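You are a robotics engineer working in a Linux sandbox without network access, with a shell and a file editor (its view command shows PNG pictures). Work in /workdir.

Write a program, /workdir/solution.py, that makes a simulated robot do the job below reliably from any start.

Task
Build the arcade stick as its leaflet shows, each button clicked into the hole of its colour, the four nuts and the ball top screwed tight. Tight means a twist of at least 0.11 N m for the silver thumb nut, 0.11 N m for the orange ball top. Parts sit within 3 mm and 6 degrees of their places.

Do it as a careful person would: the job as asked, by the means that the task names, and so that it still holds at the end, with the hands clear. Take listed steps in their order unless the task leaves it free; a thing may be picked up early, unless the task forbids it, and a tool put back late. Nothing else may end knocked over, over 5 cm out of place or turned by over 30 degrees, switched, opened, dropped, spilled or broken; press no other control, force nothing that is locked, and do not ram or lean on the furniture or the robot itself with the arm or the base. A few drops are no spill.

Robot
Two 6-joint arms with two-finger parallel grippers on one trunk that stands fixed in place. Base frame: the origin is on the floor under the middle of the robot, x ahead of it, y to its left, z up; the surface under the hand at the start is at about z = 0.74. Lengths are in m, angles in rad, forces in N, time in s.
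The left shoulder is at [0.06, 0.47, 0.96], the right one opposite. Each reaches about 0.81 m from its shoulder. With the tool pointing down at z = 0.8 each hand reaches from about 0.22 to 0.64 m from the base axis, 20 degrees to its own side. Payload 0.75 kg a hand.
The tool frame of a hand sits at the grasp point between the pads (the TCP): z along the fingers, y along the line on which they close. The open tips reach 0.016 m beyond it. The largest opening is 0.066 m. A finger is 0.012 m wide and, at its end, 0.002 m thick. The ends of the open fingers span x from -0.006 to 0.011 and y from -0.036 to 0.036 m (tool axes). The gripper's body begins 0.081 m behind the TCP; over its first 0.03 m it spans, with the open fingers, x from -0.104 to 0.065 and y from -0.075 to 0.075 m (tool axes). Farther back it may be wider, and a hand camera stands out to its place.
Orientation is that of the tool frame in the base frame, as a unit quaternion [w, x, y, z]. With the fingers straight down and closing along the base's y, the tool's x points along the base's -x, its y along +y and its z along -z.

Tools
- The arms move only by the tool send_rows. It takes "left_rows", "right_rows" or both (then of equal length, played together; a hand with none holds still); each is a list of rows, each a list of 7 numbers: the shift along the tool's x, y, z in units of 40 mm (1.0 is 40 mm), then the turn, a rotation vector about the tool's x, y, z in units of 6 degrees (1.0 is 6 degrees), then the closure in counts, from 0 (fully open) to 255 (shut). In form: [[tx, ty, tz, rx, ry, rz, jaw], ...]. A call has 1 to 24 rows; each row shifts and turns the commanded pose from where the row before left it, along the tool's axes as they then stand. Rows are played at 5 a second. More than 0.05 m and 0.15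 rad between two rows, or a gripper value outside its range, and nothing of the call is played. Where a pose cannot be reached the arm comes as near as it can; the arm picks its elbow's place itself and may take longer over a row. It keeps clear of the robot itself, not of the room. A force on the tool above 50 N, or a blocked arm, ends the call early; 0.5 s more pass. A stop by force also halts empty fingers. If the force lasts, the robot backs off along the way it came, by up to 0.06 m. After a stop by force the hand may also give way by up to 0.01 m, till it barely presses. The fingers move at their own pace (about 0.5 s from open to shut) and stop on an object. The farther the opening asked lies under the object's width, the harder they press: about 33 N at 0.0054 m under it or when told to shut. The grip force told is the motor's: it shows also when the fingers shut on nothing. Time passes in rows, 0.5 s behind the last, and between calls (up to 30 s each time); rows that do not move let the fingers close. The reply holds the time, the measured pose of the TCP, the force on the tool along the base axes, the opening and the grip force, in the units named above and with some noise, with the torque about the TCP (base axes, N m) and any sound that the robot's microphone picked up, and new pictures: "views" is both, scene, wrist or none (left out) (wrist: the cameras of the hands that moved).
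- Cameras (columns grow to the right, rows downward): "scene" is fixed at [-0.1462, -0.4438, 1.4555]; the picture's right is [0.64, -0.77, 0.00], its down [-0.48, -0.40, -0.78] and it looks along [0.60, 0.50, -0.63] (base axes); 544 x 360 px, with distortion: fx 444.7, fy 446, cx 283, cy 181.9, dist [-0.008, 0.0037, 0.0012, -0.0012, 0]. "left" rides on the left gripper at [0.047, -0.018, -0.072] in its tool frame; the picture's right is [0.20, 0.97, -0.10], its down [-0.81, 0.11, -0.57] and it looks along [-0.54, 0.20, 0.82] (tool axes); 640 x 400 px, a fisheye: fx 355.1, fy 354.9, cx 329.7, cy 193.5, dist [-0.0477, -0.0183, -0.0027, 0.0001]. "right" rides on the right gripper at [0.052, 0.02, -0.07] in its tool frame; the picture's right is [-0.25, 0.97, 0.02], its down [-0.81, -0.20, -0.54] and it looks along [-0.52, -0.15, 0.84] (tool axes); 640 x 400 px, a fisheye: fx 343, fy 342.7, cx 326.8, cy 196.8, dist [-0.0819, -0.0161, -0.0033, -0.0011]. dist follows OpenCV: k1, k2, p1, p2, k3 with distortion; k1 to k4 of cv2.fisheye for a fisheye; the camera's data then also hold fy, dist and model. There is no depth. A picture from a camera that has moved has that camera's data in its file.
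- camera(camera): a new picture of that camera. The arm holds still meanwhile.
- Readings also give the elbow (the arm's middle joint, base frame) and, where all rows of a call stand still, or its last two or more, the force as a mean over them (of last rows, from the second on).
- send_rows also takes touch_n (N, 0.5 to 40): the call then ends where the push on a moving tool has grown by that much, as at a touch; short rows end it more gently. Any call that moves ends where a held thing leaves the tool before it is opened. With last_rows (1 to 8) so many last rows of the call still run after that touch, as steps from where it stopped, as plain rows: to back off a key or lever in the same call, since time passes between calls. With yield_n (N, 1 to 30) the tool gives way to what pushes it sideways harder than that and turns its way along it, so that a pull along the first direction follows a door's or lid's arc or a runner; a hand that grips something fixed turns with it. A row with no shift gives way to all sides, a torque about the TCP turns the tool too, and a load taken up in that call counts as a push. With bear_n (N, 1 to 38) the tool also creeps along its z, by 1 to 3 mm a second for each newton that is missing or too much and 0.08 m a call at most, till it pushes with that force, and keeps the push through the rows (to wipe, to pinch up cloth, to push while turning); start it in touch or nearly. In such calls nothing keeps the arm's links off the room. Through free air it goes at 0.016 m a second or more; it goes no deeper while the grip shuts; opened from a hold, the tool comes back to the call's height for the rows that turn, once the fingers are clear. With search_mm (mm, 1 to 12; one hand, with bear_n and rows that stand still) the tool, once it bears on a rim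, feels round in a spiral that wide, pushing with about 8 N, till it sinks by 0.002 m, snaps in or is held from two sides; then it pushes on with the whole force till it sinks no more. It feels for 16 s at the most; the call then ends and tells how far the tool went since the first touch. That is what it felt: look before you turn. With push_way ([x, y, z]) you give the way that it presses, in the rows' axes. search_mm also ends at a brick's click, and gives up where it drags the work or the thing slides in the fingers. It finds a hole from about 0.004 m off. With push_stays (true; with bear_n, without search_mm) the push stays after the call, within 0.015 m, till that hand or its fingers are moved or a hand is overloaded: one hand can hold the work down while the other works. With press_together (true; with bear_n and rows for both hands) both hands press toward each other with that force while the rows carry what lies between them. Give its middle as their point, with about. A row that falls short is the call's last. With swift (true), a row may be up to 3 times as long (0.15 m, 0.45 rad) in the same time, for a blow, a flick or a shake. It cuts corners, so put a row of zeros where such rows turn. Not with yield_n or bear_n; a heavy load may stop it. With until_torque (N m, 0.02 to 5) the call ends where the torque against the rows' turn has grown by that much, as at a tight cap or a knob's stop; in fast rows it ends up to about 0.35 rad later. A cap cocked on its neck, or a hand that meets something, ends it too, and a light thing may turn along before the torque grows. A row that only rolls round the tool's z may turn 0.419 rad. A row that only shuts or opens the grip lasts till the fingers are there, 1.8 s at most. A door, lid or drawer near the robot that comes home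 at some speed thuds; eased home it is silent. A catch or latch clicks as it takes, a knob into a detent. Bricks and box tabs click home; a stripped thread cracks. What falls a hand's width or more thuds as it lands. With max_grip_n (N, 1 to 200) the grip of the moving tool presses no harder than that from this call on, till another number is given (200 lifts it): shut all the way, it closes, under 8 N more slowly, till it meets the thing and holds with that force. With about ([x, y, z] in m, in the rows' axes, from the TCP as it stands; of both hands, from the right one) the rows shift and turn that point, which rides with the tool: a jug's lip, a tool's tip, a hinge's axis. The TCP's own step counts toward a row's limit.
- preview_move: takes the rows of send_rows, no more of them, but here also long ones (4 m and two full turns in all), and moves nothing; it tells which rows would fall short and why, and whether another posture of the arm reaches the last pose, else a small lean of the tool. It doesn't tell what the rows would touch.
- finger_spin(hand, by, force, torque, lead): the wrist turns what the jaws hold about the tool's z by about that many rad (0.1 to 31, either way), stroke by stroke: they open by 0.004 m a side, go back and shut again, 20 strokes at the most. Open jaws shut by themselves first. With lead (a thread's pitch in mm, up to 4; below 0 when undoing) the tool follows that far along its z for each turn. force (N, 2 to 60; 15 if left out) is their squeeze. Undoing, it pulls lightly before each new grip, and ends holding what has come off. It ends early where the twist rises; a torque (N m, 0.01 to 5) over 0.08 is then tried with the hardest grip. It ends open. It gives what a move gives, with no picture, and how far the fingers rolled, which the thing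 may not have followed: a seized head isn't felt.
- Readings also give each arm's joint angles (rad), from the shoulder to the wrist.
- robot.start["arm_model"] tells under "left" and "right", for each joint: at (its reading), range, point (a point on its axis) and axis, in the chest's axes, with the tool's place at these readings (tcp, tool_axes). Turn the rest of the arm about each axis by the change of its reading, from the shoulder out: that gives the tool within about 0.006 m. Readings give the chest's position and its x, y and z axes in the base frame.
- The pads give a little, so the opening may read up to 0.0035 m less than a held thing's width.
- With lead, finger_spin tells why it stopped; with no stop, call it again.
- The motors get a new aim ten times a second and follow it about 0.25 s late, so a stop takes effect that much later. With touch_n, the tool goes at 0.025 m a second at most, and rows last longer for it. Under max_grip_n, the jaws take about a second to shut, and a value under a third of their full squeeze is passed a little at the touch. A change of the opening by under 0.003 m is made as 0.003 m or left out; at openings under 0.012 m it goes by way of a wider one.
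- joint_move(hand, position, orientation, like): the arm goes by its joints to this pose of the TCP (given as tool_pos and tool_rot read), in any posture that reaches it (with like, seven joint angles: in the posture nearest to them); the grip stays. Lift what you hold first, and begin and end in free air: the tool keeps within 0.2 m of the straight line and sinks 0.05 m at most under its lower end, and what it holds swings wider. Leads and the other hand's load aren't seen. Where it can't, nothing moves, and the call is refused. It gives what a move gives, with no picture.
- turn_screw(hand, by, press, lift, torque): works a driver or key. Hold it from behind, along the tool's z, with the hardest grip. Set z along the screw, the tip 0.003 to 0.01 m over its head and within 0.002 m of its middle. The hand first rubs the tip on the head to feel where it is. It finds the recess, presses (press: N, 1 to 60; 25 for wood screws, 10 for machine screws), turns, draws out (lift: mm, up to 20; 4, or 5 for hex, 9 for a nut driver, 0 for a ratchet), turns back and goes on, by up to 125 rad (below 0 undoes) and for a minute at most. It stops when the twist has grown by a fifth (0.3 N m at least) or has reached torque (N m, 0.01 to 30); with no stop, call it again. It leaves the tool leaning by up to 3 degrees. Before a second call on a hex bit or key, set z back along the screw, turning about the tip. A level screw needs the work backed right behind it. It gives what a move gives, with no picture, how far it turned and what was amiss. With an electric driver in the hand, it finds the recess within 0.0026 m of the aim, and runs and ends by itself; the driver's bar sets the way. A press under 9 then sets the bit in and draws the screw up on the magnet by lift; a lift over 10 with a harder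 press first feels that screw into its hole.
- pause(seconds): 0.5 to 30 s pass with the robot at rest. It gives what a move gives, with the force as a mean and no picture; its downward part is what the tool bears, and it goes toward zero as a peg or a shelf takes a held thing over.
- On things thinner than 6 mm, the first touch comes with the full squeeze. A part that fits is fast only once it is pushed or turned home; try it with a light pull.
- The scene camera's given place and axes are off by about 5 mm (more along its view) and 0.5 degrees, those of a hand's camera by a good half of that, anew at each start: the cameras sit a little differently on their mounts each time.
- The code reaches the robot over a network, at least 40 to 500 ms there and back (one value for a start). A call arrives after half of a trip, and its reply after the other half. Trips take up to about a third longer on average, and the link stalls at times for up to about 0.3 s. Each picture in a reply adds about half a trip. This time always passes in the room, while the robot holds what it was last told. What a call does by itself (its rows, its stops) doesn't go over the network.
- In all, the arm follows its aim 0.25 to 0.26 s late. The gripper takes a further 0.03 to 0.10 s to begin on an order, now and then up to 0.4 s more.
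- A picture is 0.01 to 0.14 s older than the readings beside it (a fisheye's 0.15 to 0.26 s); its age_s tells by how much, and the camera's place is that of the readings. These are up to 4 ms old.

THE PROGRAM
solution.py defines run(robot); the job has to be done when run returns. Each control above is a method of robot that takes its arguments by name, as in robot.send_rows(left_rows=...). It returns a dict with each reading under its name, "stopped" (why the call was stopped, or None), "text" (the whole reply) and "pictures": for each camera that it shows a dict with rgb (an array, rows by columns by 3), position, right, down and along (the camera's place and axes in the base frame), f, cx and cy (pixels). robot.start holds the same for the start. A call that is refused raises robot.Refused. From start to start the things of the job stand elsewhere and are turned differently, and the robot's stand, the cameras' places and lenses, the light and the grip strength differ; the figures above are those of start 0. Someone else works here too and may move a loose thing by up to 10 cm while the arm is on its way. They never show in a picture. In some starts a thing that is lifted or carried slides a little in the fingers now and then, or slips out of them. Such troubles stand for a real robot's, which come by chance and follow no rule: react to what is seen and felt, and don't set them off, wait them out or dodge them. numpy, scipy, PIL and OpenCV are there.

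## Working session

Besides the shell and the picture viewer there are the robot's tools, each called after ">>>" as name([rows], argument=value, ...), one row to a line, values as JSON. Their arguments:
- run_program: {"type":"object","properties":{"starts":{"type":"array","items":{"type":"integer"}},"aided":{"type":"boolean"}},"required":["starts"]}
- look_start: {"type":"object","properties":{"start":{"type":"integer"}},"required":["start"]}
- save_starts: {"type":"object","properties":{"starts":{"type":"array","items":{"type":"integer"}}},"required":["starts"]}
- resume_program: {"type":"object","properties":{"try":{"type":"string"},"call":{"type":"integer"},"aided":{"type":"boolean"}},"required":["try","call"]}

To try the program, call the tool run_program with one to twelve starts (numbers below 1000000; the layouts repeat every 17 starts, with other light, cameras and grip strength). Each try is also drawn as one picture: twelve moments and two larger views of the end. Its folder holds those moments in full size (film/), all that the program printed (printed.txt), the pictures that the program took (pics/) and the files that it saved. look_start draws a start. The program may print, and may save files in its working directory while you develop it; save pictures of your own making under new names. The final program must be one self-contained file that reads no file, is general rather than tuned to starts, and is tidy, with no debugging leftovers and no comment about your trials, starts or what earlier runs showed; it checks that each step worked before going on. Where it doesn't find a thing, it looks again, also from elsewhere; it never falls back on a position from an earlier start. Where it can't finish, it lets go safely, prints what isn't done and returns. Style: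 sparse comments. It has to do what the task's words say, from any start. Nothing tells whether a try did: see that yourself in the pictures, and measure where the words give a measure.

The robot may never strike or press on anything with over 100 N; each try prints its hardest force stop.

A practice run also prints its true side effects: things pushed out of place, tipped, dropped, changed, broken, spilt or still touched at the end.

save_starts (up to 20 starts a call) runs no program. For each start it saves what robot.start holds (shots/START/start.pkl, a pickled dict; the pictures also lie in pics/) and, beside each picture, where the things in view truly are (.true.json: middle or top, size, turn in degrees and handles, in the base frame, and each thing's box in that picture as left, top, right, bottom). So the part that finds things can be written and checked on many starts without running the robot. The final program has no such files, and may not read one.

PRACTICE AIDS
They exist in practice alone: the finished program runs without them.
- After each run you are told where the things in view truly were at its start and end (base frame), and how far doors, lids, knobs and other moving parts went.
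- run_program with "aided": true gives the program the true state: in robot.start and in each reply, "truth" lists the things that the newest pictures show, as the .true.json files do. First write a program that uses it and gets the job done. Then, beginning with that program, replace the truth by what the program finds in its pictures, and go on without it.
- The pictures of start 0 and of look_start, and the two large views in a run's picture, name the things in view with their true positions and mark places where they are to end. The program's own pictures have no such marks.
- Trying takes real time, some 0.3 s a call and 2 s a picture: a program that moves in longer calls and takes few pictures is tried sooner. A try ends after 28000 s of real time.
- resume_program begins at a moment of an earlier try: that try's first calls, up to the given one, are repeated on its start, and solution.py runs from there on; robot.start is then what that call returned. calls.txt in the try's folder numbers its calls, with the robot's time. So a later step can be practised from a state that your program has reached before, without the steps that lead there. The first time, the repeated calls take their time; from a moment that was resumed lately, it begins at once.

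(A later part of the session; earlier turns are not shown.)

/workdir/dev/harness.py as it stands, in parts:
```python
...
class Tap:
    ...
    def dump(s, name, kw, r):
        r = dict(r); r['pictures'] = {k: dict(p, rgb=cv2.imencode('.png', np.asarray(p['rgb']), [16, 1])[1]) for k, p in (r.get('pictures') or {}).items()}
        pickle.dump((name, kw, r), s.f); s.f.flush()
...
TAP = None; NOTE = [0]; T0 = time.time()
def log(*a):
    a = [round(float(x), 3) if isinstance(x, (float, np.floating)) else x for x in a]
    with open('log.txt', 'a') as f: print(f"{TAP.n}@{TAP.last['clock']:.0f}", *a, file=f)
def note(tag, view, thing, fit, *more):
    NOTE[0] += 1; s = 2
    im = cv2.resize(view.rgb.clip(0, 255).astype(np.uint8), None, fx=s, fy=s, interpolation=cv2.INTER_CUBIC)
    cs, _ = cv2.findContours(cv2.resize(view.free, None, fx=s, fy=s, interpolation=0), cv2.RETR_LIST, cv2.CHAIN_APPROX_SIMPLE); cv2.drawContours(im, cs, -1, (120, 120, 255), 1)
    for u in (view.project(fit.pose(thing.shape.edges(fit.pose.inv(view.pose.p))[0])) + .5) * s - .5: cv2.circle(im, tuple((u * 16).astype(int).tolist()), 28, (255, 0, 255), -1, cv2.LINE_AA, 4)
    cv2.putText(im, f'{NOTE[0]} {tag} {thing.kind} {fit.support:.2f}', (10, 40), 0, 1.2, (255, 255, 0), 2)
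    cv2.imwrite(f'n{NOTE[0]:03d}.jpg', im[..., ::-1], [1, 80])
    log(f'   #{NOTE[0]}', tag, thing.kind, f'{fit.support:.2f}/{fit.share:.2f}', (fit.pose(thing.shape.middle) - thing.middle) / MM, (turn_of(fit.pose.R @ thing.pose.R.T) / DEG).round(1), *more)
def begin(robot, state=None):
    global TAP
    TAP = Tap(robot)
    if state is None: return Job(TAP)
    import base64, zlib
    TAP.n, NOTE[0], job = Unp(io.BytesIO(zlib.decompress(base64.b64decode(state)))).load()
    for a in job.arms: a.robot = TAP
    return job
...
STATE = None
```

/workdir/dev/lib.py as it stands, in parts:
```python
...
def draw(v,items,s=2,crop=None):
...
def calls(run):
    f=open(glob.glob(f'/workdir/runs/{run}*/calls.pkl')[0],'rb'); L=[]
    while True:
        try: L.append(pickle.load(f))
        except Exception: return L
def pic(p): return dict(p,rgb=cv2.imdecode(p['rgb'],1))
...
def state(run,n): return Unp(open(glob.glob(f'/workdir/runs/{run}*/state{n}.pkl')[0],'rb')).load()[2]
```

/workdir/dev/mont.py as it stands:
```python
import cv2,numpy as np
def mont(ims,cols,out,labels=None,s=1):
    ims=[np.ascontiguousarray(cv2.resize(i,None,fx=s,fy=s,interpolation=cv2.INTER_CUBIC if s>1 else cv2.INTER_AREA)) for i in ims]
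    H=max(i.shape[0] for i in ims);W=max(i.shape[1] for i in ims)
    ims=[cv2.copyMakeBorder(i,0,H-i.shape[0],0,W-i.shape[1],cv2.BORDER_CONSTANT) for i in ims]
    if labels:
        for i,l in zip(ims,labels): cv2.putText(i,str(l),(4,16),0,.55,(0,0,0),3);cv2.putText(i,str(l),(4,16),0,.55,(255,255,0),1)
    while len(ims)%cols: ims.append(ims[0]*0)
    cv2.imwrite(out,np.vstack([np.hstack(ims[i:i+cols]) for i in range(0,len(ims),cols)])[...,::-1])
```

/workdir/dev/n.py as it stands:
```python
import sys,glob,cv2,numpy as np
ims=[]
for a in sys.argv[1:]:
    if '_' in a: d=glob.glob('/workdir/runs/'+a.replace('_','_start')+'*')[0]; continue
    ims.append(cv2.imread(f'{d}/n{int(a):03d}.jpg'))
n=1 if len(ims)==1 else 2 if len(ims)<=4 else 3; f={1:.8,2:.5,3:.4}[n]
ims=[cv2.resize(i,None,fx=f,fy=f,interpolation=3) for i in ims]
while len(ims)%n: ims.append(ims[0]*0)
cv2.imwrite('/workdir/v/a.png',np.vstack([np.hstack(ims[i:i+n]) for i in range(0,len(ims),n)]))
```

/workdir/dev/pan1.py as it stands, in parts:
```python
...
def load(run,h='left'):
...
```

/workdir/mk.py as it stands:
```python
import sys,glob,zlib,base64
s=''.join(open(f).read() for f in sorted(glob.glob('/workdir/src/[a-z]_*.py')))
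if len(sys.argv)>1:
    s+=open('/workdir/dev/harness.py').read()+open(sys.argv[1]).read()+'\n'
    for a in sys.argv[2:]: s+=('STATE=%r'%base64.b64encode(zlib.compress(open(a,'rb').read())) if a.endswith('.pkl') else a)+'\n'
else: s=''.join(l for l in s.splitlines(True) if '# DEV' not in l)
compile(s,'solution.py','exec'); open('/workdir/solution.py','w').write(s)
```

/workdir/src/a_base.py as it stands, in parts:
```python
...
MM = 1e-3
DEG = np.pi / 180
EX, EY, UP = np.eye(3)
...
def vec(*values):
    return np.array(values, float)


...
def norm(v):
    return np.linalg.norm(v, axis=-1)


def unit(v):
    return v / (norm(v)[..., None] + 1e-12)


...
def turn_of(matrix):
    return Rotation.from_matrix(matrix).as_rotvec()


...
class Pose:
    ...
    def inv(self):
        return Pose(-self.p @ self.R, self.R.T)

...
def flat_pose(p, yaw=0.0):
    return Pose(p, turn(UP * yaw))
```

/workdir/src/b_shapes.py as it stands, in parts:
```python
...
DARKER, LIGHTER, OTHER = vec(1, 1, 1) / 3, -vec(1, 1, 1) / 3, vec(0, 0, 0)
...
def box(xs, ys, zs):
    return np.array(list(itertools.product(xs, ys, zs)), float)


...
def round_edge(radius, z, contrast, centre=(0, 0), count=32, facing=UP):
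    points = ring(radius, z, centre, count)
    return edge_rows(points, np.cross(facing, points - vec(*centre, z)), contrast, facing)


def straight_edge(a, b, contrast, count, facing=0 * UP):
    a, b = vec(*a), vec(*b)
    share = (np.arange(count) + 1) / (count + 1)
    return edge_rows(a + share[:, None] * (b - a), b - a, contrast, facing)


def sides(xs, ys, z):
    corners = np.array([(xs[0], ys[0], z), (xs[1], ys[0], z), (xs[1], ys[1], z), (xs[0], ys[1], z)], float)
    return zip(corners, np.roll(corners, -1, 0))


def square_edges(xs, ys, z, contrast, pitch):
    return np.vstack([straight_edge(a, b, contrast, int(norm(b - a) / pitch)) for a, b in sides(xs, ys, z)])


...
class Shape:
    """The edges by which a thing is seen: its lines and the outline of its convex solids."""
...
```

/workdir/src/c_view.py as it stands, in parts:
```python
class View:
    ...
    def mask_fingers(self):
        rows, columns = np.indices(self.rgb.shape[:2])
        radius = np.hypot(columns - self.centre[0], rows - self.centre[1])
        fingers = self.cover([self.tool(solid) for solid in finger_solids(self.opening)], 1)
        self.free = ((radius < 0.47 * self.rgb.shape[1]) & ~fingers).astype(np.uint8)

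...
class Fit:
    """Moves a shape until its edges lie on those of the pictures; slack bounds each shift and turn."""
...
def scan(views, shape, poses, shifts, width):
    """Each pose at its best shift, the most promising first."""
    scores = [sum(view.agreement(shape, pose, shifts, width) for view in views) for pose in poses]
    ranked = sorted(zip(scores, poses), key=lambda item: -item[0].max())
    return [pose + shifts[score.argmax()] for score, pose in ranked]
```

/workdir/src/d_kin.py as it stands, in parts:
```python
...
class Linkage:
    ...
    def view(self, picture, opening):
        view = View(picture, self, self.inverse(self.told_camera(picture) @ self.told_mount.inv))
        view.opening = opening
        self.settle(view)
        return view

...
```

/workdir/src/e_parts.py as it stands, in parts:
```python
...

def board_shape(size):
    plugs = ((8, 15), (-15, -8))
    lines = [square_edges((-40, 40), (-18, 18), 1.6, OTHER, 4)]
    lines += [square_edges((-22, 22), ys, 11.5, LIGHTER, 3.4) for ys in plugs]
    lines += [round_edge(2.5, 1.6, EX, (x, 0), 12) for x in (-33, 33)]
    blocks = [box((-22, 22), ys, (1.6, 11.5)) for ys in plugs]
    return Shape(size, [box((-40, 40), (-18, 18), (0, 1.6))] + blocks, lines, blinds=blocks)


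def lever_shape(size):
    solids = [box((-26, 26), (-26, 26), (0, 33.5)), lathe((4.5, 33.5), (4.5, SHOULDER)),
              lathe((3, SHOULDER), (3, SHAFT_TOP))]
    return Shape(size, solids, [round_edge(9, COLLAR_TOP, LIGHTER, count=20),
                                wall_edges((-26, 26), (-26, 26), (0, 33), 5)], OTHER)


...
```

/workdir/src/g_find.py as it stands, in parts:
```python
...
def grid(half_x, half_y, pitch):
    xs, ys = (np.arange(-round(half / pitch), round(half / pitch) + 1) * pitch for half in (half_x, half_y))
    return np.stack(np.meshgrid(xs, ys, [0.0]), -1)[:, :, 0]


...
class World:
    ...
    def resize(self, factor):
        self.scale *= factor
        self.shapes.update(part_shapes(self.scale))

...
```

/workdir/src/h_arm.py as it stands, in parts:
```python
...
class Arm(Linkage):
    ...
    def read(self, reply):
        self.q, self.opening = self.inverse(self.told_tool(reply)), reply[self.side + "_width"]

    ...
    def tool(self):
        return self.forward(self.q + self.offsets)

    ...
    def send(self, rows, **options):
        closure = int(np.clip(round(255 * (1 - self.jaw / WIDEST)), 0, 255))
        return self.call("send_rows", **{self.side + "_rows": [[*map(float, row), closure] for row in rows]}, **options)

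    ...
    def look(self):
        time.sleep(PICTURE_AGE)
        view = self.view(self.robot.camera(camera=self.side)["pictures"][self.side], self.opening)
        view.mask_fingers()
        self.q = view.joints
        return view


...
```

```bash
cd /workdir && cat runs/018_start104/log.txt runs/018_start114/log.txt; python3 dev/n.py 018_104 6 8 018_114 6 8
```

```text
45@68 survey 20 0.956 [array([ 0.07, -0.02, -0.15,  0.07, -0.01,  5.35]), array([ 0.6 ,  0.22, -0.49, -1.52, -0.13,  0.97])]
45@68 CHECKPOINT 68
45@68 LEG board right 8 False [ 547.65 -124.96  748.27] [ 331.   -115.    739.39]
47@85    #1 refind board 0.84/0.82 [-0.6   0.24  0.42] [0.2 0.  0.1] 0.745
53@93 gripped board 27.4 28.67 [ 0.37 -0.63  1.12]
55@94    #2 hold board 0.75/0.75 [-0.59  0.12  0.16] [0.3 0.1 0.1]
60@104 LEG board left 16 True [ 333.12 -114.41  739.39] [464.09 140.59 748.95]
63@114    #3 refind board 0.86/0.98 [0.4  0.86 0.52] [-0.  -0.2 -0.3] 0.857
69@122 gripped board 40.9 42.049 [1.19 0.22 2.1 ]
71@123    #4 hold board 0.67/0.60 [-2.64  3.94  4.61] [2.3 1.  0.2]
73@127    #5 hold board 0.83/0.59 [-0.07  1.12 -0.1 ] [0.3 0.2 0.3]
73@127    #6 work case 0.76/0.45 [0.37 0.46 0.12] [ 0.  -0.1  0. ]
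78@134  hover [ 0.11  0.29 14.34]
79@135  down [ 1.5  -1.02 13.95]
81@137  hover [ 0.21  0.08 14.54]
82@139  down [ 2.1  -0.92 14.05]
85@142  hover [ 0.11 -0.52 14.14]
86@143  down [ 1.11 -1.22 13.65]
89@146    #7 hold board 0.86/0.60 [ 0.91 -0.76 -0.  ] [-0.6 -3.9 -0.8]
89@146    #8 work case 0.74/0.44 [ 0.18 -0.18  0.06] [ 0.  0. -0.]
93@152  hover [ 0.32 -0.33 13.58]
94@154  down [ 3.72 -2.73 12.99]
96@156  hover [-0.48  0.27 13.58]
97@157  down [ 4.02 -3.52 13.3 ]
100@160  hover [ 0.12  0.07 13.58]
101@162  down [ 3.92 -3.12 13.19]
104@164    #9 hold board 0.82/0.60 [-0.06 -0.03  0.08] [-0.   0.1  0.1]
104@164    #10 work case 0.78/0.44 [ 0.01  0.05 -0.2 ] [-0. -0. -0.]
109@172  hover [ 0.86 -0.01 14.07]
110@173  down [ 3.76 -2.51 13.68]
112@175  hover [-0.34 -0.21 13.87]
113@177  down [ 2.96 -3.01 13.58]
115@179  hover [ 0.06  0.09 13.67]
116@180  down [ 4.06 -3.61 13.58]
45@78 survey 20 0.964 [array([-1.95,  0.19, -0.02,  4.84,  0.32,  0.43]), array([ 1.38, -0.04,  0.37, -4.07,  0.04,  1.08])]
45@78 CHECKPOINT 70
45@78 LEG board right 0 False [ 542.88 -157.22  745.97] [ 328.   -112.    737.21]
47@93    #1 refind board 0.84/1.00 [ 0.7   0.32 -0.3 ] [0.3 0.1 0.3] 0.839
50@98 gripped board 27.9 28.931 [ 1.99 -0.04  0.54]
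52@100    #2 hold board 0.85/0.80 [0.64 0.78 0.15] [-0.3  0.5 -0.4]
57@111 LEG board left 24 True [ 328.17 -111.73  737.21] [482.24 106.71 746.85]
61@123    #3 refind board 0.81/0.90 [-1.59 -0.97  2.56] [-0.4 -0.  -0.6] 0.809
64@128 gripped board 27.9 28.931 [-1.5   1.26 -0.22]
66@130    #4 hold board 0.76/0.74 [ 0.27 -1.51  2.32] [-0.6 -0.4 -0. ]
68@134    #5 hold board 0.84/0.74 [ 0.03 -0.08 -0.14] [0.1 0.  0. ]
68@134    #6 work case 0.51/0.17 [ 0.13 -3.59 -0.76] [-0.1  0.  -0.8]
73@142  hover [-1.08  1.21 12.14]
74@144  down [ 3.21 -1.86 11.81]
79@150  hover [-0.69  0.2  11.63]
80@152  down [ 4.62 -4.03 11.74]
85@158  hover [-1.25  0.53 11.57]
86@160  down [ 3.06 -2.92 11.94]
89@163    #7 hold board 0.85/0.74 [-0.01 -0.02  0.01] [-0.1  0.1 -0. ]
89@163    #8 work case 0.51/0.18 [-0.29 -0.08  0.27] [ 0.  -0.   0.2]
94@172  hover [ 0.07 -0.71 11.32]
95@173  down [ 1.89 -2.08 11.43]
100@180  hover [-0.02  0.28 13.2 ]
101@181  down [ 3.77 -3.16 11.42]
106@188  hover [-0.16  0.67 12.4 ]
107@189  down [ 4.57 -2.77 11.38]
110@192    #9 hold board 0.84/0.74 [0.01 0.06 0.02] [ 0.2 -0.   0. ]
110@192    #10 work case 0.54/0.17 [0.06 0.23 0.16] [ 0.   0.  -0.3]
114@199  hover [ 0.26 -0.18 13.28]
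115@201  down [ 2.63 -3.41 11.51]
117@203  hover [ 0.38  0.1  14.59]
118@205  down [ 4.33 -3.42 11.54]
123@211  hover [ 1.3  -0.07 13.64]
124@213  down [ 4.   -2.95 11.36]
```

View /workdir/v/a.png

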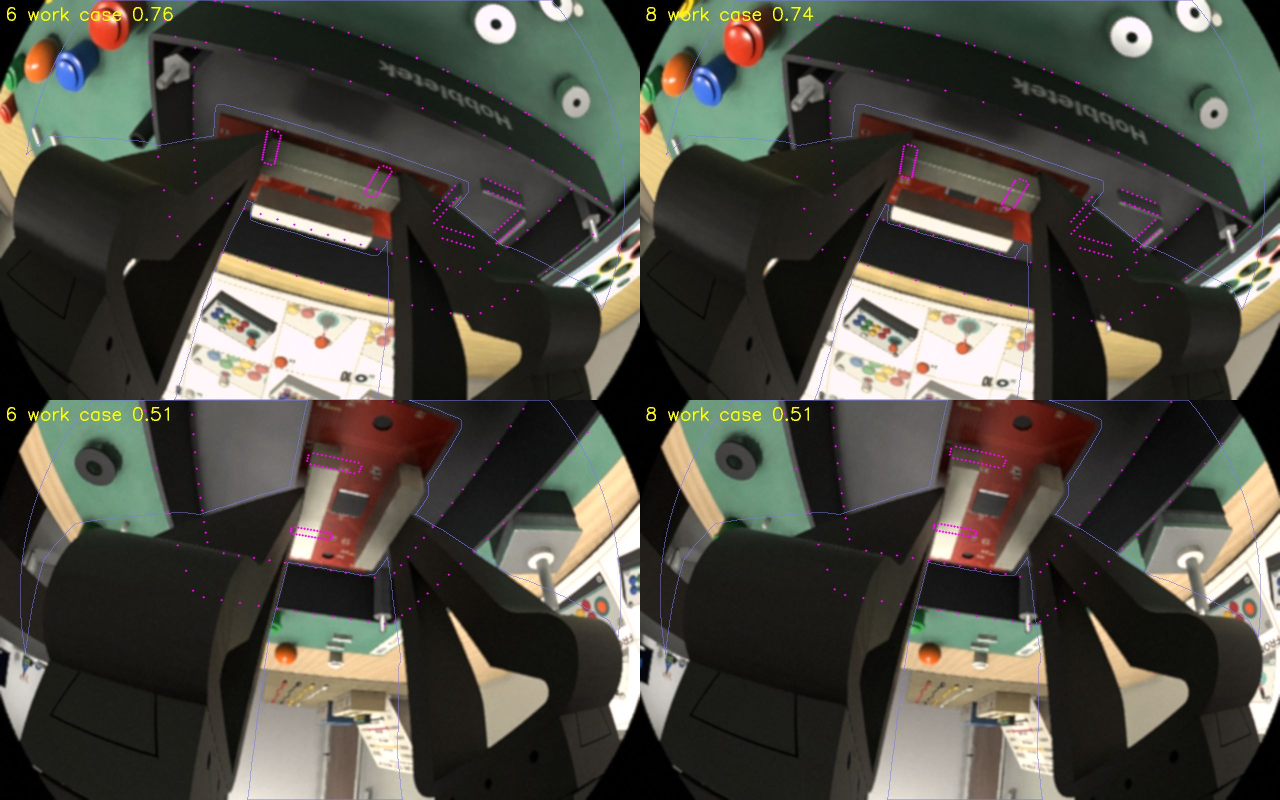

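```bash
cd /workdir && python3 - <<'E'
import cv2,numpy as np
a=[cv2.imread(f'runs/018_start{s}/n{n:03d}.jpg')[0:480,340:1000] for s,n in((104,3),(104,4),(114,3),(114,4))]
cv2.imwrite('v/a.png',np.vstack([np.hstack(a[:2]),np.hstack(a[2:])]))
E
```

```text
(no output)
```

View /workdir/v/a.png

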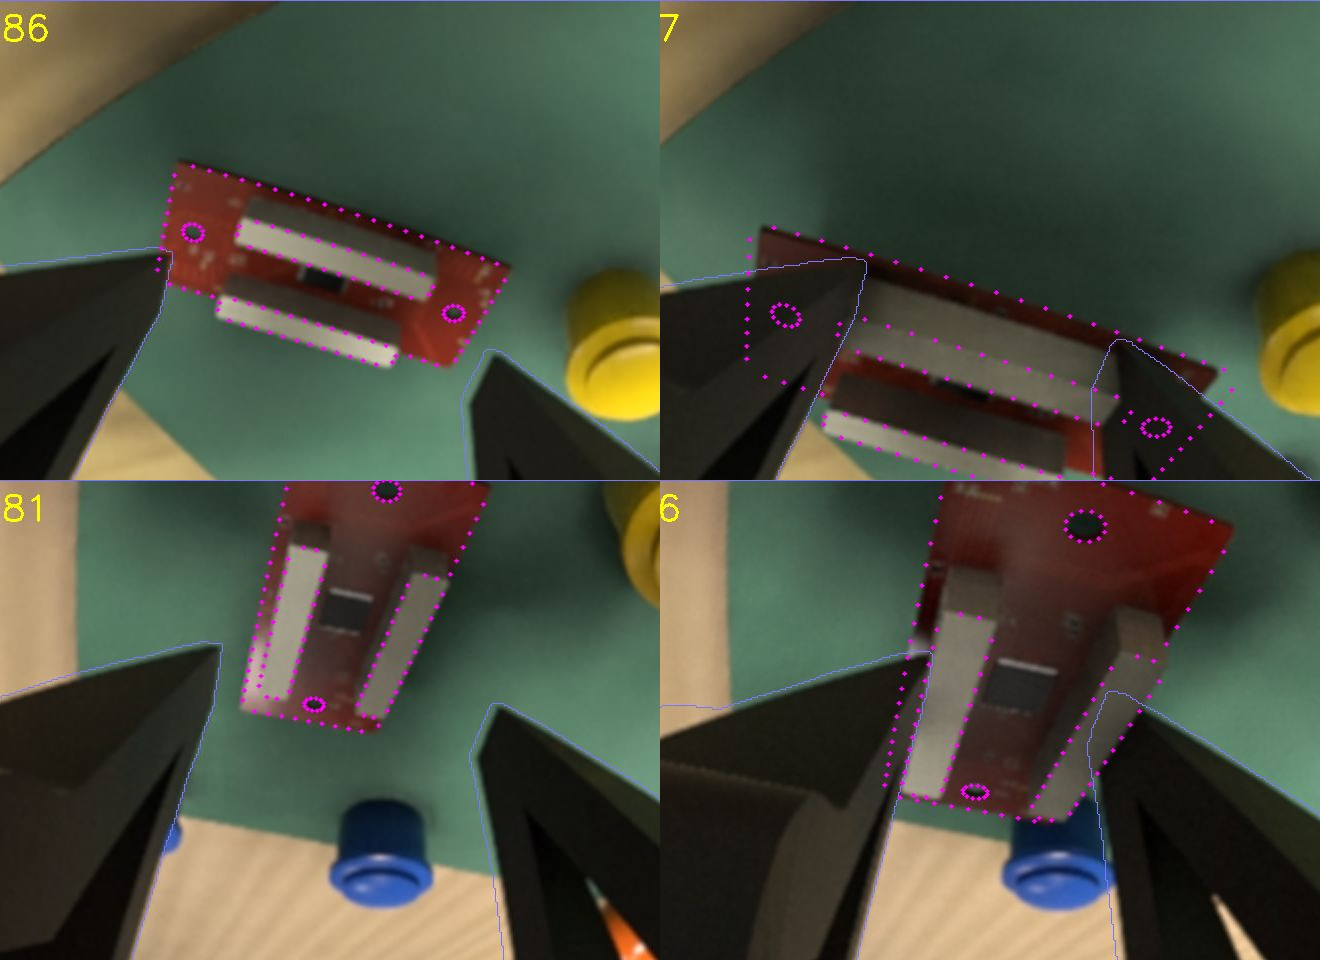

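```bash
cd /workdir && cat > dev/x5.py <<'E'
def run(robot):
    job=begin(robot,STATE); a=job.arms[0]; a.read(robot.start); a.jaw=0; p0=a.tool.p
    r=a.send([np.zeros(6)]*4,bear_n=5,search_mm=6,push_way=(-UP@a.tool.R).tolist())
    log((a.tool.p-p0)/MM, r['left_force'])
    a.look()
E
python3 mk.py dev/x5.py runs/018_start104/state45.pkl
```

```text
(no output)
```

>>> resume_program(try="018_start104", call=78)

```text
start 104: the program ran to its end; ended at 149 s after 2 calls; force stops 0; side effects: as encoder is still touched; picture: runs/019_start104/film.png
truly, at the start (base frame, m): encoder board middle [0.546, -0.125, 0.752], turned -89.0 degrees; lever unit middle [0.617, -0.15, 0.779], turned -62.0 degrees; control panel middle [0.429, 0.424, 0.754], turned 2.0 degrees; shaft sleeve middle [0.469, 0.032, 0.754], turned -132.0 degrees; dust washer middle [0.316, 0.148, 0.748], turned -118.0 degrees; silver thumb nut middle [0.268, 0.354, 0.746], turned 44.0 degrees; silver thumb nut middle [0.323, 0.197, 0.746], turned -133.0 degrees; silver thumb nut middle [0.358, 0.236, 0.746], turned -114.0 degrees; silver thumb nut middle [0.35, 0.178, 0.746], turned 84.0 degrees; red arcade button middle [0.52, -0.204, 0.745], turned -169.0 degrees; red arcade button middle [0.4, 0.009, 0.753], turned -163.0 degrees; yellow arcade button middle [0.339, 0.068, 0.753], turned -70.0 degrees; yellow arcade button middle [0.368, -0.055, 0.753], turned -29.0 degrees; green arcade button middle [0.312, 0.022, 0.753], turned -5.0 degrees; green arcade button middle [0.456, -0.143, 0.753], turned 80.0 degrees; blue arcade button middle [0.41, -0.275, 0.745], turned 142.0 degrees
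truly, at the end (base frame, m): encoder board middle [0.481, 0.147, 0.763], turned -90.0 degrees; lever unit middle [0.617, -0.15, 0.779], turned -62.0 degrees; control panel middle [0.429, 0.424, 0.754], turned 2.0 degrees; shaft sleeve middle [0.469, 0.032, 0.754], turned -132.0 degrees; dust washer middle [0.316, 0.148, 0.748], turned -118.0 degrees; silver thumb nut middle [0.323, 0.197, 0.746], turned -133.0 degrees; silver thumb nut middle [0.358, 0.236, 0.746], turned -114.0 degrees; silver thumb nut middle [0.35, 0.178, 0.746], turned 84.0 degrees; red arcade button middle [0.52, -0.204, 0.745], turned -169.0 degrees; red arcade button middle [0.4, 0.009, 0.753], turned -163.0 degrees; yellow arcade button middle [0.339, 0.068, 0.753], turned -70.0 degrees; yellow arcade button middle [0.368, -0.055, 0.753], turned -29.0 degrees; green arcade button middle [0.312, 0.022, 0.753], turned -5.0 degrees; green arcade button middle [0.456, -0.143, 0.753], turned 80.0 degrees; blue arcade button middle [0.41, -0.275, 0.745], turned 142.0 degrees; blue arcade button middle [0.437, -0.033, 0.753], turned -101.0 degrees
```

```bash
cd /workdir && cat runs/019_start104/log.txt; ls runs/019_start104 runs/019_start104/pics
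```

```text
46@148       >> send_rows the left tool went since the first touch: [0.0117, 0.009, -0.0009]
46@148 [11.91  8.54 -0.99] [-7.2, 6.4, 6.5]
runs/019_start104:
calls.pkl
calls.txt
film
film.png
log.txt
pics
printed.txt
solution.py

runs/019_start104/pics:
100_left.json
100_left.png
```

```bash
cd /workdir; cat dev/geom.py | head -70; python3 - <<'E'
import json,glob
for s in (0,1,2,3,12,13):
    T=json.load(open(glob.glob(f'/workdir/shots/{s}/pics/*scene*.true.json')[0])); T=T if isinstance(T,list) else T.get('things',T)
    print(s,[(t['name'][:6],t['size']) for t in T[:5]])
E
```

```text
from lib import *
from pan1 import panel,coarse
from kin1 import HO
from scipy.spatial import cKDTree
class T:
    def __init__(s,name,pose): s.name,s.pose,s.true=name,pose,pose
TINT=dict(red=vec(1,-.6,-.4),yellow=vec(.6,.4,-1.4),green=vec(-.7,1,-.6),blue=vec(-.5,-.5,1),orange=vec(1,-.2,-.8))
def btn(x,s,c,count=60): return Shape(s*MM,[lathe((x[0],x[3]),(x[0],x[4])),lathe((x[1],0),(x[1],x[3])),lathe((x[2],x[4]),(x[2],x[5]))],outline=OTHER,tint=TINT.get(c),count=count)
BX=[16.5,14.5,12.5,21,24,28]
def tpose(t,top=0): return flat_pose([*t['centre'][:2],t['foot_top_z'][top]],t['yaw']*DEG)
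def boot(run):
    S,A,V=survey(run); t=[t for t in S['truth'] if 'panel' in t['name']][0]; s=t['size'][0]/.25
    P=T('panel',tpose(t,1)); sg=[]; TH=[P]
    for v in V:
        if v.arm.side=='right': continue
        f=Fit([v],panel(HO,s),coarse(v,P.pose,s),[.02]*3+[.1]*3,(8,6,4,3,2,2))
        if f.support>.7 and f.share>.4: sg.append((P,f.marks[0]))
    TH+=[T(t['name'].split()[0],tpose(t)) for t in S['truth'] if 'arcade' in t['name'] and t['tilt']==0]
    for rs in((20,12,6,3,2),(8,4,2)):
        s2=list(sg)
        for th in TH[1:]:
            for v in V:
                f=Fit([v],btn(BX,s,th.name),th.pose,[.02]*3+[.02]*3,rs)
                if f.support>.75 and f.share>.9: s2.append((th,f.marks[0]))
        k=adjust(s2); s*=k
        for v in V: v.arm.settle(v)
        print(len(sg),len(s2),s,t['size'][0]/.25,[a.offsets/DEG for a in A.values()])
    print(np.array([(t.pose.p-t.true.p)/MM for t in TH]).T)
    return S,A,V,TH,s
def tune(fn,x,cases,slack,sig,reaches=(5,3,2,2),own=None):
    """cases: [views,pose]; fn(x,count)->Shape"""
    x=np.array(x,float); x0=x.copy(); sig=np.ones(len(x))*sig; n=len(x)
    for reach in reaches:
        H=np.diag(1/sig**2); g=(x-x0)/sig**2; es=[]
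        for c in cases:
            f=Fit(c[0],fn(x,60),c[1],slack,(reach*2,reach),swell=.05)
            if not f.marks: continue
            c[1]=f.pose; Js=[];E=[];W=[]
            for m in f.marks:
                if len(m.local)<6: continue
                e,X,sl=m.residual(f.pose); eye=f.pose.inv(m.view.pose.p); cols=[]
                def near(y):
                    p,t,_=fn(y,600).edges(eye); k=cKDTree(p).query(m.local)[1]; t=unit(t[k]); d=p[k]-m.local; return d-t*(d*t).sum(1)[:,None]
                for i in range(n):
                    d=np.eye(n)[i]*.02; cols.append((sl*(((near(x+d)-near(x-d)).clip(-1e-4,1e-4))@f.pose.R.T)).sum(1)/.04)
                J=np.c_[np.array(cols).T,sl,np.cross(X-f.pose.p,sl)]; w=m.weight/(1+(e/(.3*reach))**2); es.append(e)
                B=np.c_[sl,np.cross(X-f.pose.p,sl)]; Wm=np.diag(w); Wm=Wm-Wm@B@np.linalg.solve(B.T@Wm@B+np.diag(1/np.r_[[.0007]*3,[.003]*3]**2),B.T@Wm)
                Js.append(J.T@Wm@J);E.append(J.T@Wm@e)
            if not Js: continue
            Hc=sum(Js)+np.diag(np.r_[np.zeros(n),1/np.array(slack)**2]); gc=sum(E); K=Hc[:n,n:]@np.linalg.inv(Hc[n:,n:])
            H+=Hc[:n,:n]-K@Hc[n:,:n]; g+=gc[:n]-K@gc[n:]
        x-=np.linalg.solve(H,g)
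    print('x',x,'\nsd',np.sqrt(np.diag(np.linalg.inv(H)))*.5,'res',np.median(abs(np.concatenate(es))).round(2))
    return x
if __name__=='__main__':
    import geom
    D=geom.boot('005*'); S,A,V,TH,s=D
    for v in V: v.rgb=v.rgb.astype(np.float16)
    pickle.dump(D,open('g5.pkl','wb'))
    for r in('*110','*104'): geom.boot(r)
0 [('encode', [0.079, 0.036, 0.012]), ('lever ', [0.052, 0.052, 0.082]), ('contro', [0.248, 0.159, 0.003]), ('shaft ', [0.013, 0.013, 0.032]), ('dust w', [0.036, 0.036, 0.002])]
1 [('encode', [0.077, 0.035, 0.011]), ('lever ', [0.05, 0.05, 0.08]), ('contro', [0.241, 0.154, 0.003]), ('shaft ', [0.013, 0.013, 0.031]), ('dust w', [0.035, 0.035, 0.002])]
2 [('encode', [0.077, 0.034, 0.011]), ('lever ', [0.05, 0.05, 0.079]), ('contro', [0.239, 0.153, 0.003]), ('shaft ', [0.013, 0.013, 0.031]), ('dust w', [0.034, 0.034, 0.002])]
3 [('encode', [0.074, 0.034, 0.011]), ('lever ', [0.048, 0.048, 0.077]), ('contro', [0.233, 0.149, 0.003]), ('shaft ', [0.012, 0.012, 0.03]), ('dust w', [0.034, 0.034, 0.002])]
12 [('encode', [0.077, 0.035, 0.011]), ('lever ', [0.05, 0.05, 0.08]), ('contro', [0.241, 0.154, 0.003]), ('shaft ', [0.013, 0.013, 0.031]), ('dust w', [0.035, 0.035, 0.002])]
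13 [('encode', [0.075, 0.034, 0.011]), ('contro', [0.234, 0.15, 0.003]), ('shaft ', [0.012, 0.012, 0.03]), ('dust w', [0.034, 0.034, 0.002]), ('silver', [0.018, 0.018, 0.013])]
```

```bash
cd /workdir && cat >> dev/lib.py <<'E'
def view_at(job,C,i,off=0):
    n,kw,r=C[i-off]; side=kw['camera']; a=job.arms[side=='right']
    w=[c[2][side+'_width'] for c in C[:i-off+1] if side+'_width' in c[2]][-1]
    v=a.view(pic(r['pictures'][side]),w); v.mask_fingers(); return v
def show(ims,n=2,f='a'):
    ims=list(ims)
    while len(ims)%n: ims.append(ims[0]*0)
    cv2.imwrite(f'/workdir/v/{f}.png',np.vstack([np.hstack(ims[i:i+n]) for i in range(0,len(ims),n)])[...,::-1])
E
cat > /tmp/t.py <<'E'
import sys; sys.path.insert(0,'/workdir/dev')
from lib import *
ims=[]
job=state('018_start114',45); C=calls('018_start114')
for i in (52,66):
    v=view_at(job,C,i); v.rgb=(v.rgb/255)**.6*255; ims.append(draw(v,[],3)[0:660,600:1300])
show(ims)
E
python3 /tmp/t.py
```

```text
(no output)
```

View /workdir/v/a.png

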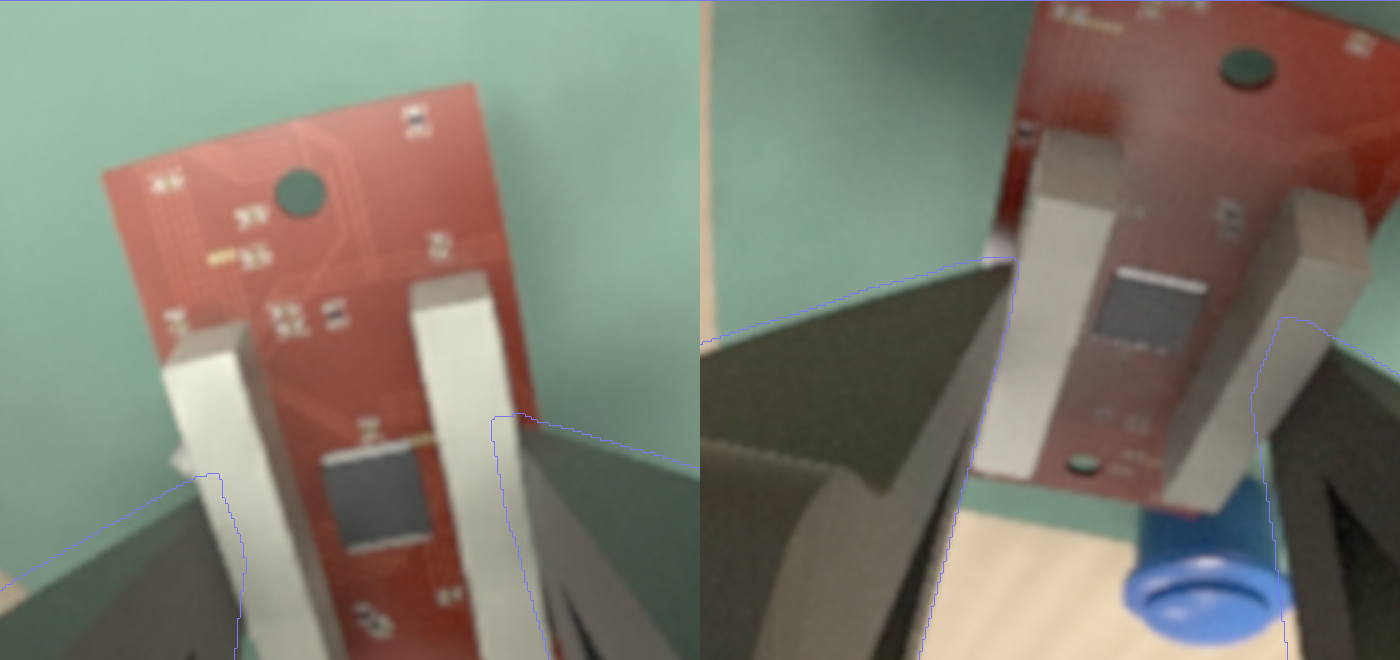

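```bash
cd /workdir && python3 - <<'E'
p='dev/harness.py'; s=open(p).read()
s=s.replace("    cv2.imwrite(f'n{NOTE[0]:03d}.jpg'","""    with open('notes.pkl', 'ab') as f: pickle.dump((NOTE[0], TAP.n, tag, thing.kind, (thing.pose.p, thing.pose.R), (fit.pose.p, fit.pose.R), (view.pose.p, view.pose.R), np.packbits(view.free)), f)
    cv2.imwrite(f'n{NOTE[0]:03d}.jpg'""")
open(p,'w').write(s)
E
grep -H -E "#[0-9]+ (refind|hold|inspect) board" runs/01[36]*/log.txt | cut -c1-130 | head -30
```

```text
runs/013_start104/log.txt:47@85    #1 refind board 0.88/0.93 [ 0.13 -0.31 -0.7 ] [ 0.2 -0.1  0.1] 0.877
runs/013_start104/log.txt:53@91    #2 hold board 0.78/0.76 [-0.04  1.15  0.83] [-0.1  0.  -0.1]
runs/013_start104/log.txt:61@111    #3 refind board 0.82/0.98 [0.6  0.45 0.28] [-0.  -0.3  0.1] 0.82
runs/013_start104/log.txt:66@116    #4 hold board 0.67/0.61 [-2.07  1.91  5.45] [ 1.   1.7 -0.6]
runs/013_start104/log.txt:68@120    #5 hold board 0.63/0.62 [ 3.29  0.41 -2.55] [ 1.4 -1.9  2.2]
runs/013_start104/log.txt:73@124    #7 hold board 0.66/0.62 [ 1.51  0.4  -1.16] [-0.2 -0.8 -0.7]
runs/013_start104/log.txt:81@132    #10 inspect board 0.86/1.00 [ 0.13 -0.91 -0.76] [ 0.2 -0.7 -0.1]
runs/013_start114/log.txt:48@97    #1 refind board 0.83/1.00 [-1.92  0.6  -0.9 ] [-0.1 -0.2  0.1] 0.829
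runs/013_start114/log.txt:54@105    #2 hold board 0.80/0.80 [-0.25 -0.1   0.19] [ 0.3  0.6 -0.1]
runs/013_start114/log.txt:63@127    #3 refind board 0.85/0.90 [-1.73 -1.21  2.05] [-0.1 -0.  -0.2] 0.852
runs/016_start104/log.txt:47@88    #1 refind board 0.83/0.91 [-0.32  0.37 -0.  ] [0.1 0.1 0.1] 0.826
runs/016_start104/log.txt:55@98    #2 hold board 0.79/0.72 [-0.48 -0.7   0.33] [ 0.1  0.5 -0.1]
runs/016_start104/log.txt:63@117    #3 refind board 0.84/0.97 [0.31 1.04 0.68] [ 0.  -0.2 -0.3] 0.843
runs/016_start104/log.txt:70@125    #4 hold board 0.53/0.61 [-0.87  1.88  1.75] [-0.5  1.2 -1.8]
runs/016_start104/log.txt:72@129    #5 hold board 0.63/0.62 [ 0.85  0.02 -0.75] [-0.2 -0.5  0.3]
runs/016_start104/log.txt:75@132    #7 hold board 0.68/0.61 [-0.16  0.19  0.16] [-0.8  0.1 -1.4]
runs/016_start104/log.txt:82@139    #9 hold board 0.69/0.61 [-0.48  0.06  0.47] [-0.9  0.2 -0.9]
runs/016_start104/log.txt:89@147    #11 hold board 0.70/0.61 [-0.28 -0.2   0.58] [-1.3  0.  -0.3]
runs/016_start104/log.txt:92@150    #13 hold board 0.71/0.61 [ 0.06  0.05 -0.03] [-0.2 -0.1 -0.1]
runs/016_start104/log.txt:99@157    #15 hold board 0.70/0.61 [-0.29 -0.13  0.41] [-0.6  0.1 -0.2]
runs/016_start104/log.txt:106@165    #17 hold board 0.71/0.61 [ 0.2  -0.16  0.74] [-0.4 -3.2 -0.4]
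runs/016_start114/log.txt:47@97    #1 refind board 0.84/1.00 [-0.41  0.03 -0.57] [0.3 0.1 0.3] 0.844
runs/016_start114/log.txt:52@104    #2 hold board 0.85/0.82 [0.33 0.84 0.22] [ 0.2 -0.3 -0.7]
runs/016_start114/log.txt:62@131    #3 refind board 0.87/0.95 [0.91 1.05 2.25] [-0.2 -0.1 -0.1] 0.874
runs/016_start114/log.txt:70@142    #4 hold board 0.81/0.72 [-0.05  0.23  0.59] [ 0.1 -0.2  0.1]
runs/016_start114/log.txt:72@147    #5 hold board 0.93/0.72 [-0.   -0.16 -0.13] [ 0.2  0.5 -0. ]
runs/016_start114/log.txt:76@152    #7 hold board 0.93/0.72 [ 0.01 -0.02  0.  ] [-0.1  0.1 -0. ]
runs/016_start114/log.txt:81@158    #9 hold board 0.93/0.73 [0.01 0.01 0.01] [ 0.2 -0.2  0. ]
runs/016_start114/log.txt:86@164    #11 hold board 0.93/0.73 [-0.01  0.    0.06] [0.2 0.  0. ]
runs/016_start114/log.txt:89@168    #13 hold board 0.93/0.73 [ 0.01  0.02 -0.01] [ 0.2  0.  -0. ]
```

```bash
cd /workdir && python3 - <<'E'
p='src/e_parts.py'; s=open(p).read()
old=s[s.index("def board_shape"):s.index("def lever_shape")]
new='''def board_shape(size):
    plugs = ((8, 15), (-15, -8))
    lines = [round_edge(2.5, 1.6, EX, (x, 0), 16) for x in (-33, 33)]
    for ys in plugs:
        lines += [square_edges((-22, 22), ys, 11.5, LIGHTER, 3.4)]
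        lines += [straight_edge(a, b, vec(0.6, -1, 0), int(norm(b - a) / 3.4), unit(np.cross(b - a, UP)))
                  for a, b in sides((-22, 22), ys, 1.6)]
    blocks = [box((-22, 22), ys, (1.6, 11.5)) for ys in plugs]
    return Shape(size, [box((-40, 40), (-18, 18), (0, 1.6))] + blocks, lines, OTHER, blinds=blocks)


'''
open(p,'w').write(s.replace(old,new))
E
cat > /tmp/t.py <<'E'
import sys; sys.path.insert(0,'/workdir/dev')
from lib import *
ims=[]
for run,i,g,h,p in (('018_start104',47,53,55,(547,-125,748)),('018_start104',63,69,71,(333,-114,739.4)),('018_start114',47,50,52,(543,-157,746)),('018_start114',61,64,66,(328,-112,737.5))):
    job=state(run,45); C=calls(run); W=job.world; sh=W.shapes['board']; v=view_at(job,C,i); a=v.arm
    P=scan([v],sh,[flat_pose(vec(*p)*MM,y*DEG) for y in range(0,180,3)],grid(.006,.006,.002).reshape(-1,3),1.5*MM)[0]
    f=Fit([v],sh,P,[.003,.003,.003,.005,.005,.1],(8,5,3,2)); print(f.support,f.pose.p/MM-p,f.doubt[:3]/MM)
    ims.append(draw(v,[(sh,f.pose)],3,(f.pose.p,80)))
    a.read(C[g][2]); hold=a.tool.inv@f.pose; v=view_at(job,C,h); P=v.tool@hold
    f=Fit([v],sh,P,[.003]*3+[.05]*3,(12,7,4,2)); print('   hold',f.support,(f.pose.p-P.p)@v.tool.R/MM,v.tool.inv(f.pose.p)/MM,turn_of(f.pose.R@P.R.T)/DEG,f.doubt[:3]/MM)
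    ims.append(draw(v,[(sh,f.pose)],1.5,(f.pose.p,160)))
show([cv2.resize(i,(380,380)) for i in ims],4)
E
python3 /tmp/t.py
```

```text
0.8393976025018106 [0.05 0.2  0.86] [0.03 0.17 0.3 ]
   hold 0.7491505179874798 [-0.23 -0.02  0.01] [ 3.45  0.59 19.79] [0.3  0.08 0.14] [0.03 0.09 0.14]
0.8573622659634615 [0.46 0.51 0.64] [0.14 0.12 0.21]
   hold 0.6753850202739156 [ 3.44  1.32 -5.72] [-3.24  1.08 15.9 ] [ 2.07  1.38 -0.2 ] [0.22 0.25 0.25]
0.8390550520025679 [ 0.58  0.11 -0.4 ] [0.05 0.07 0.23]
   hold 0.8543185891849616 [ 0.03  0.94 -0.25] [ 1.02  0.98 20.5 ] [-0.29  0.52 -0.45] [0.04 0.05 0.13]
0.8403169933981193 [-1.53 -0.15  2.95] [0.05 0.19 0.22]
   hold 0.7582862276572161 [-2.6   1.74 -0.65] [ 5.46  0.29 19.19] [-0.81 -0.41 -0.14] [0.04 0.11 0.12]
```

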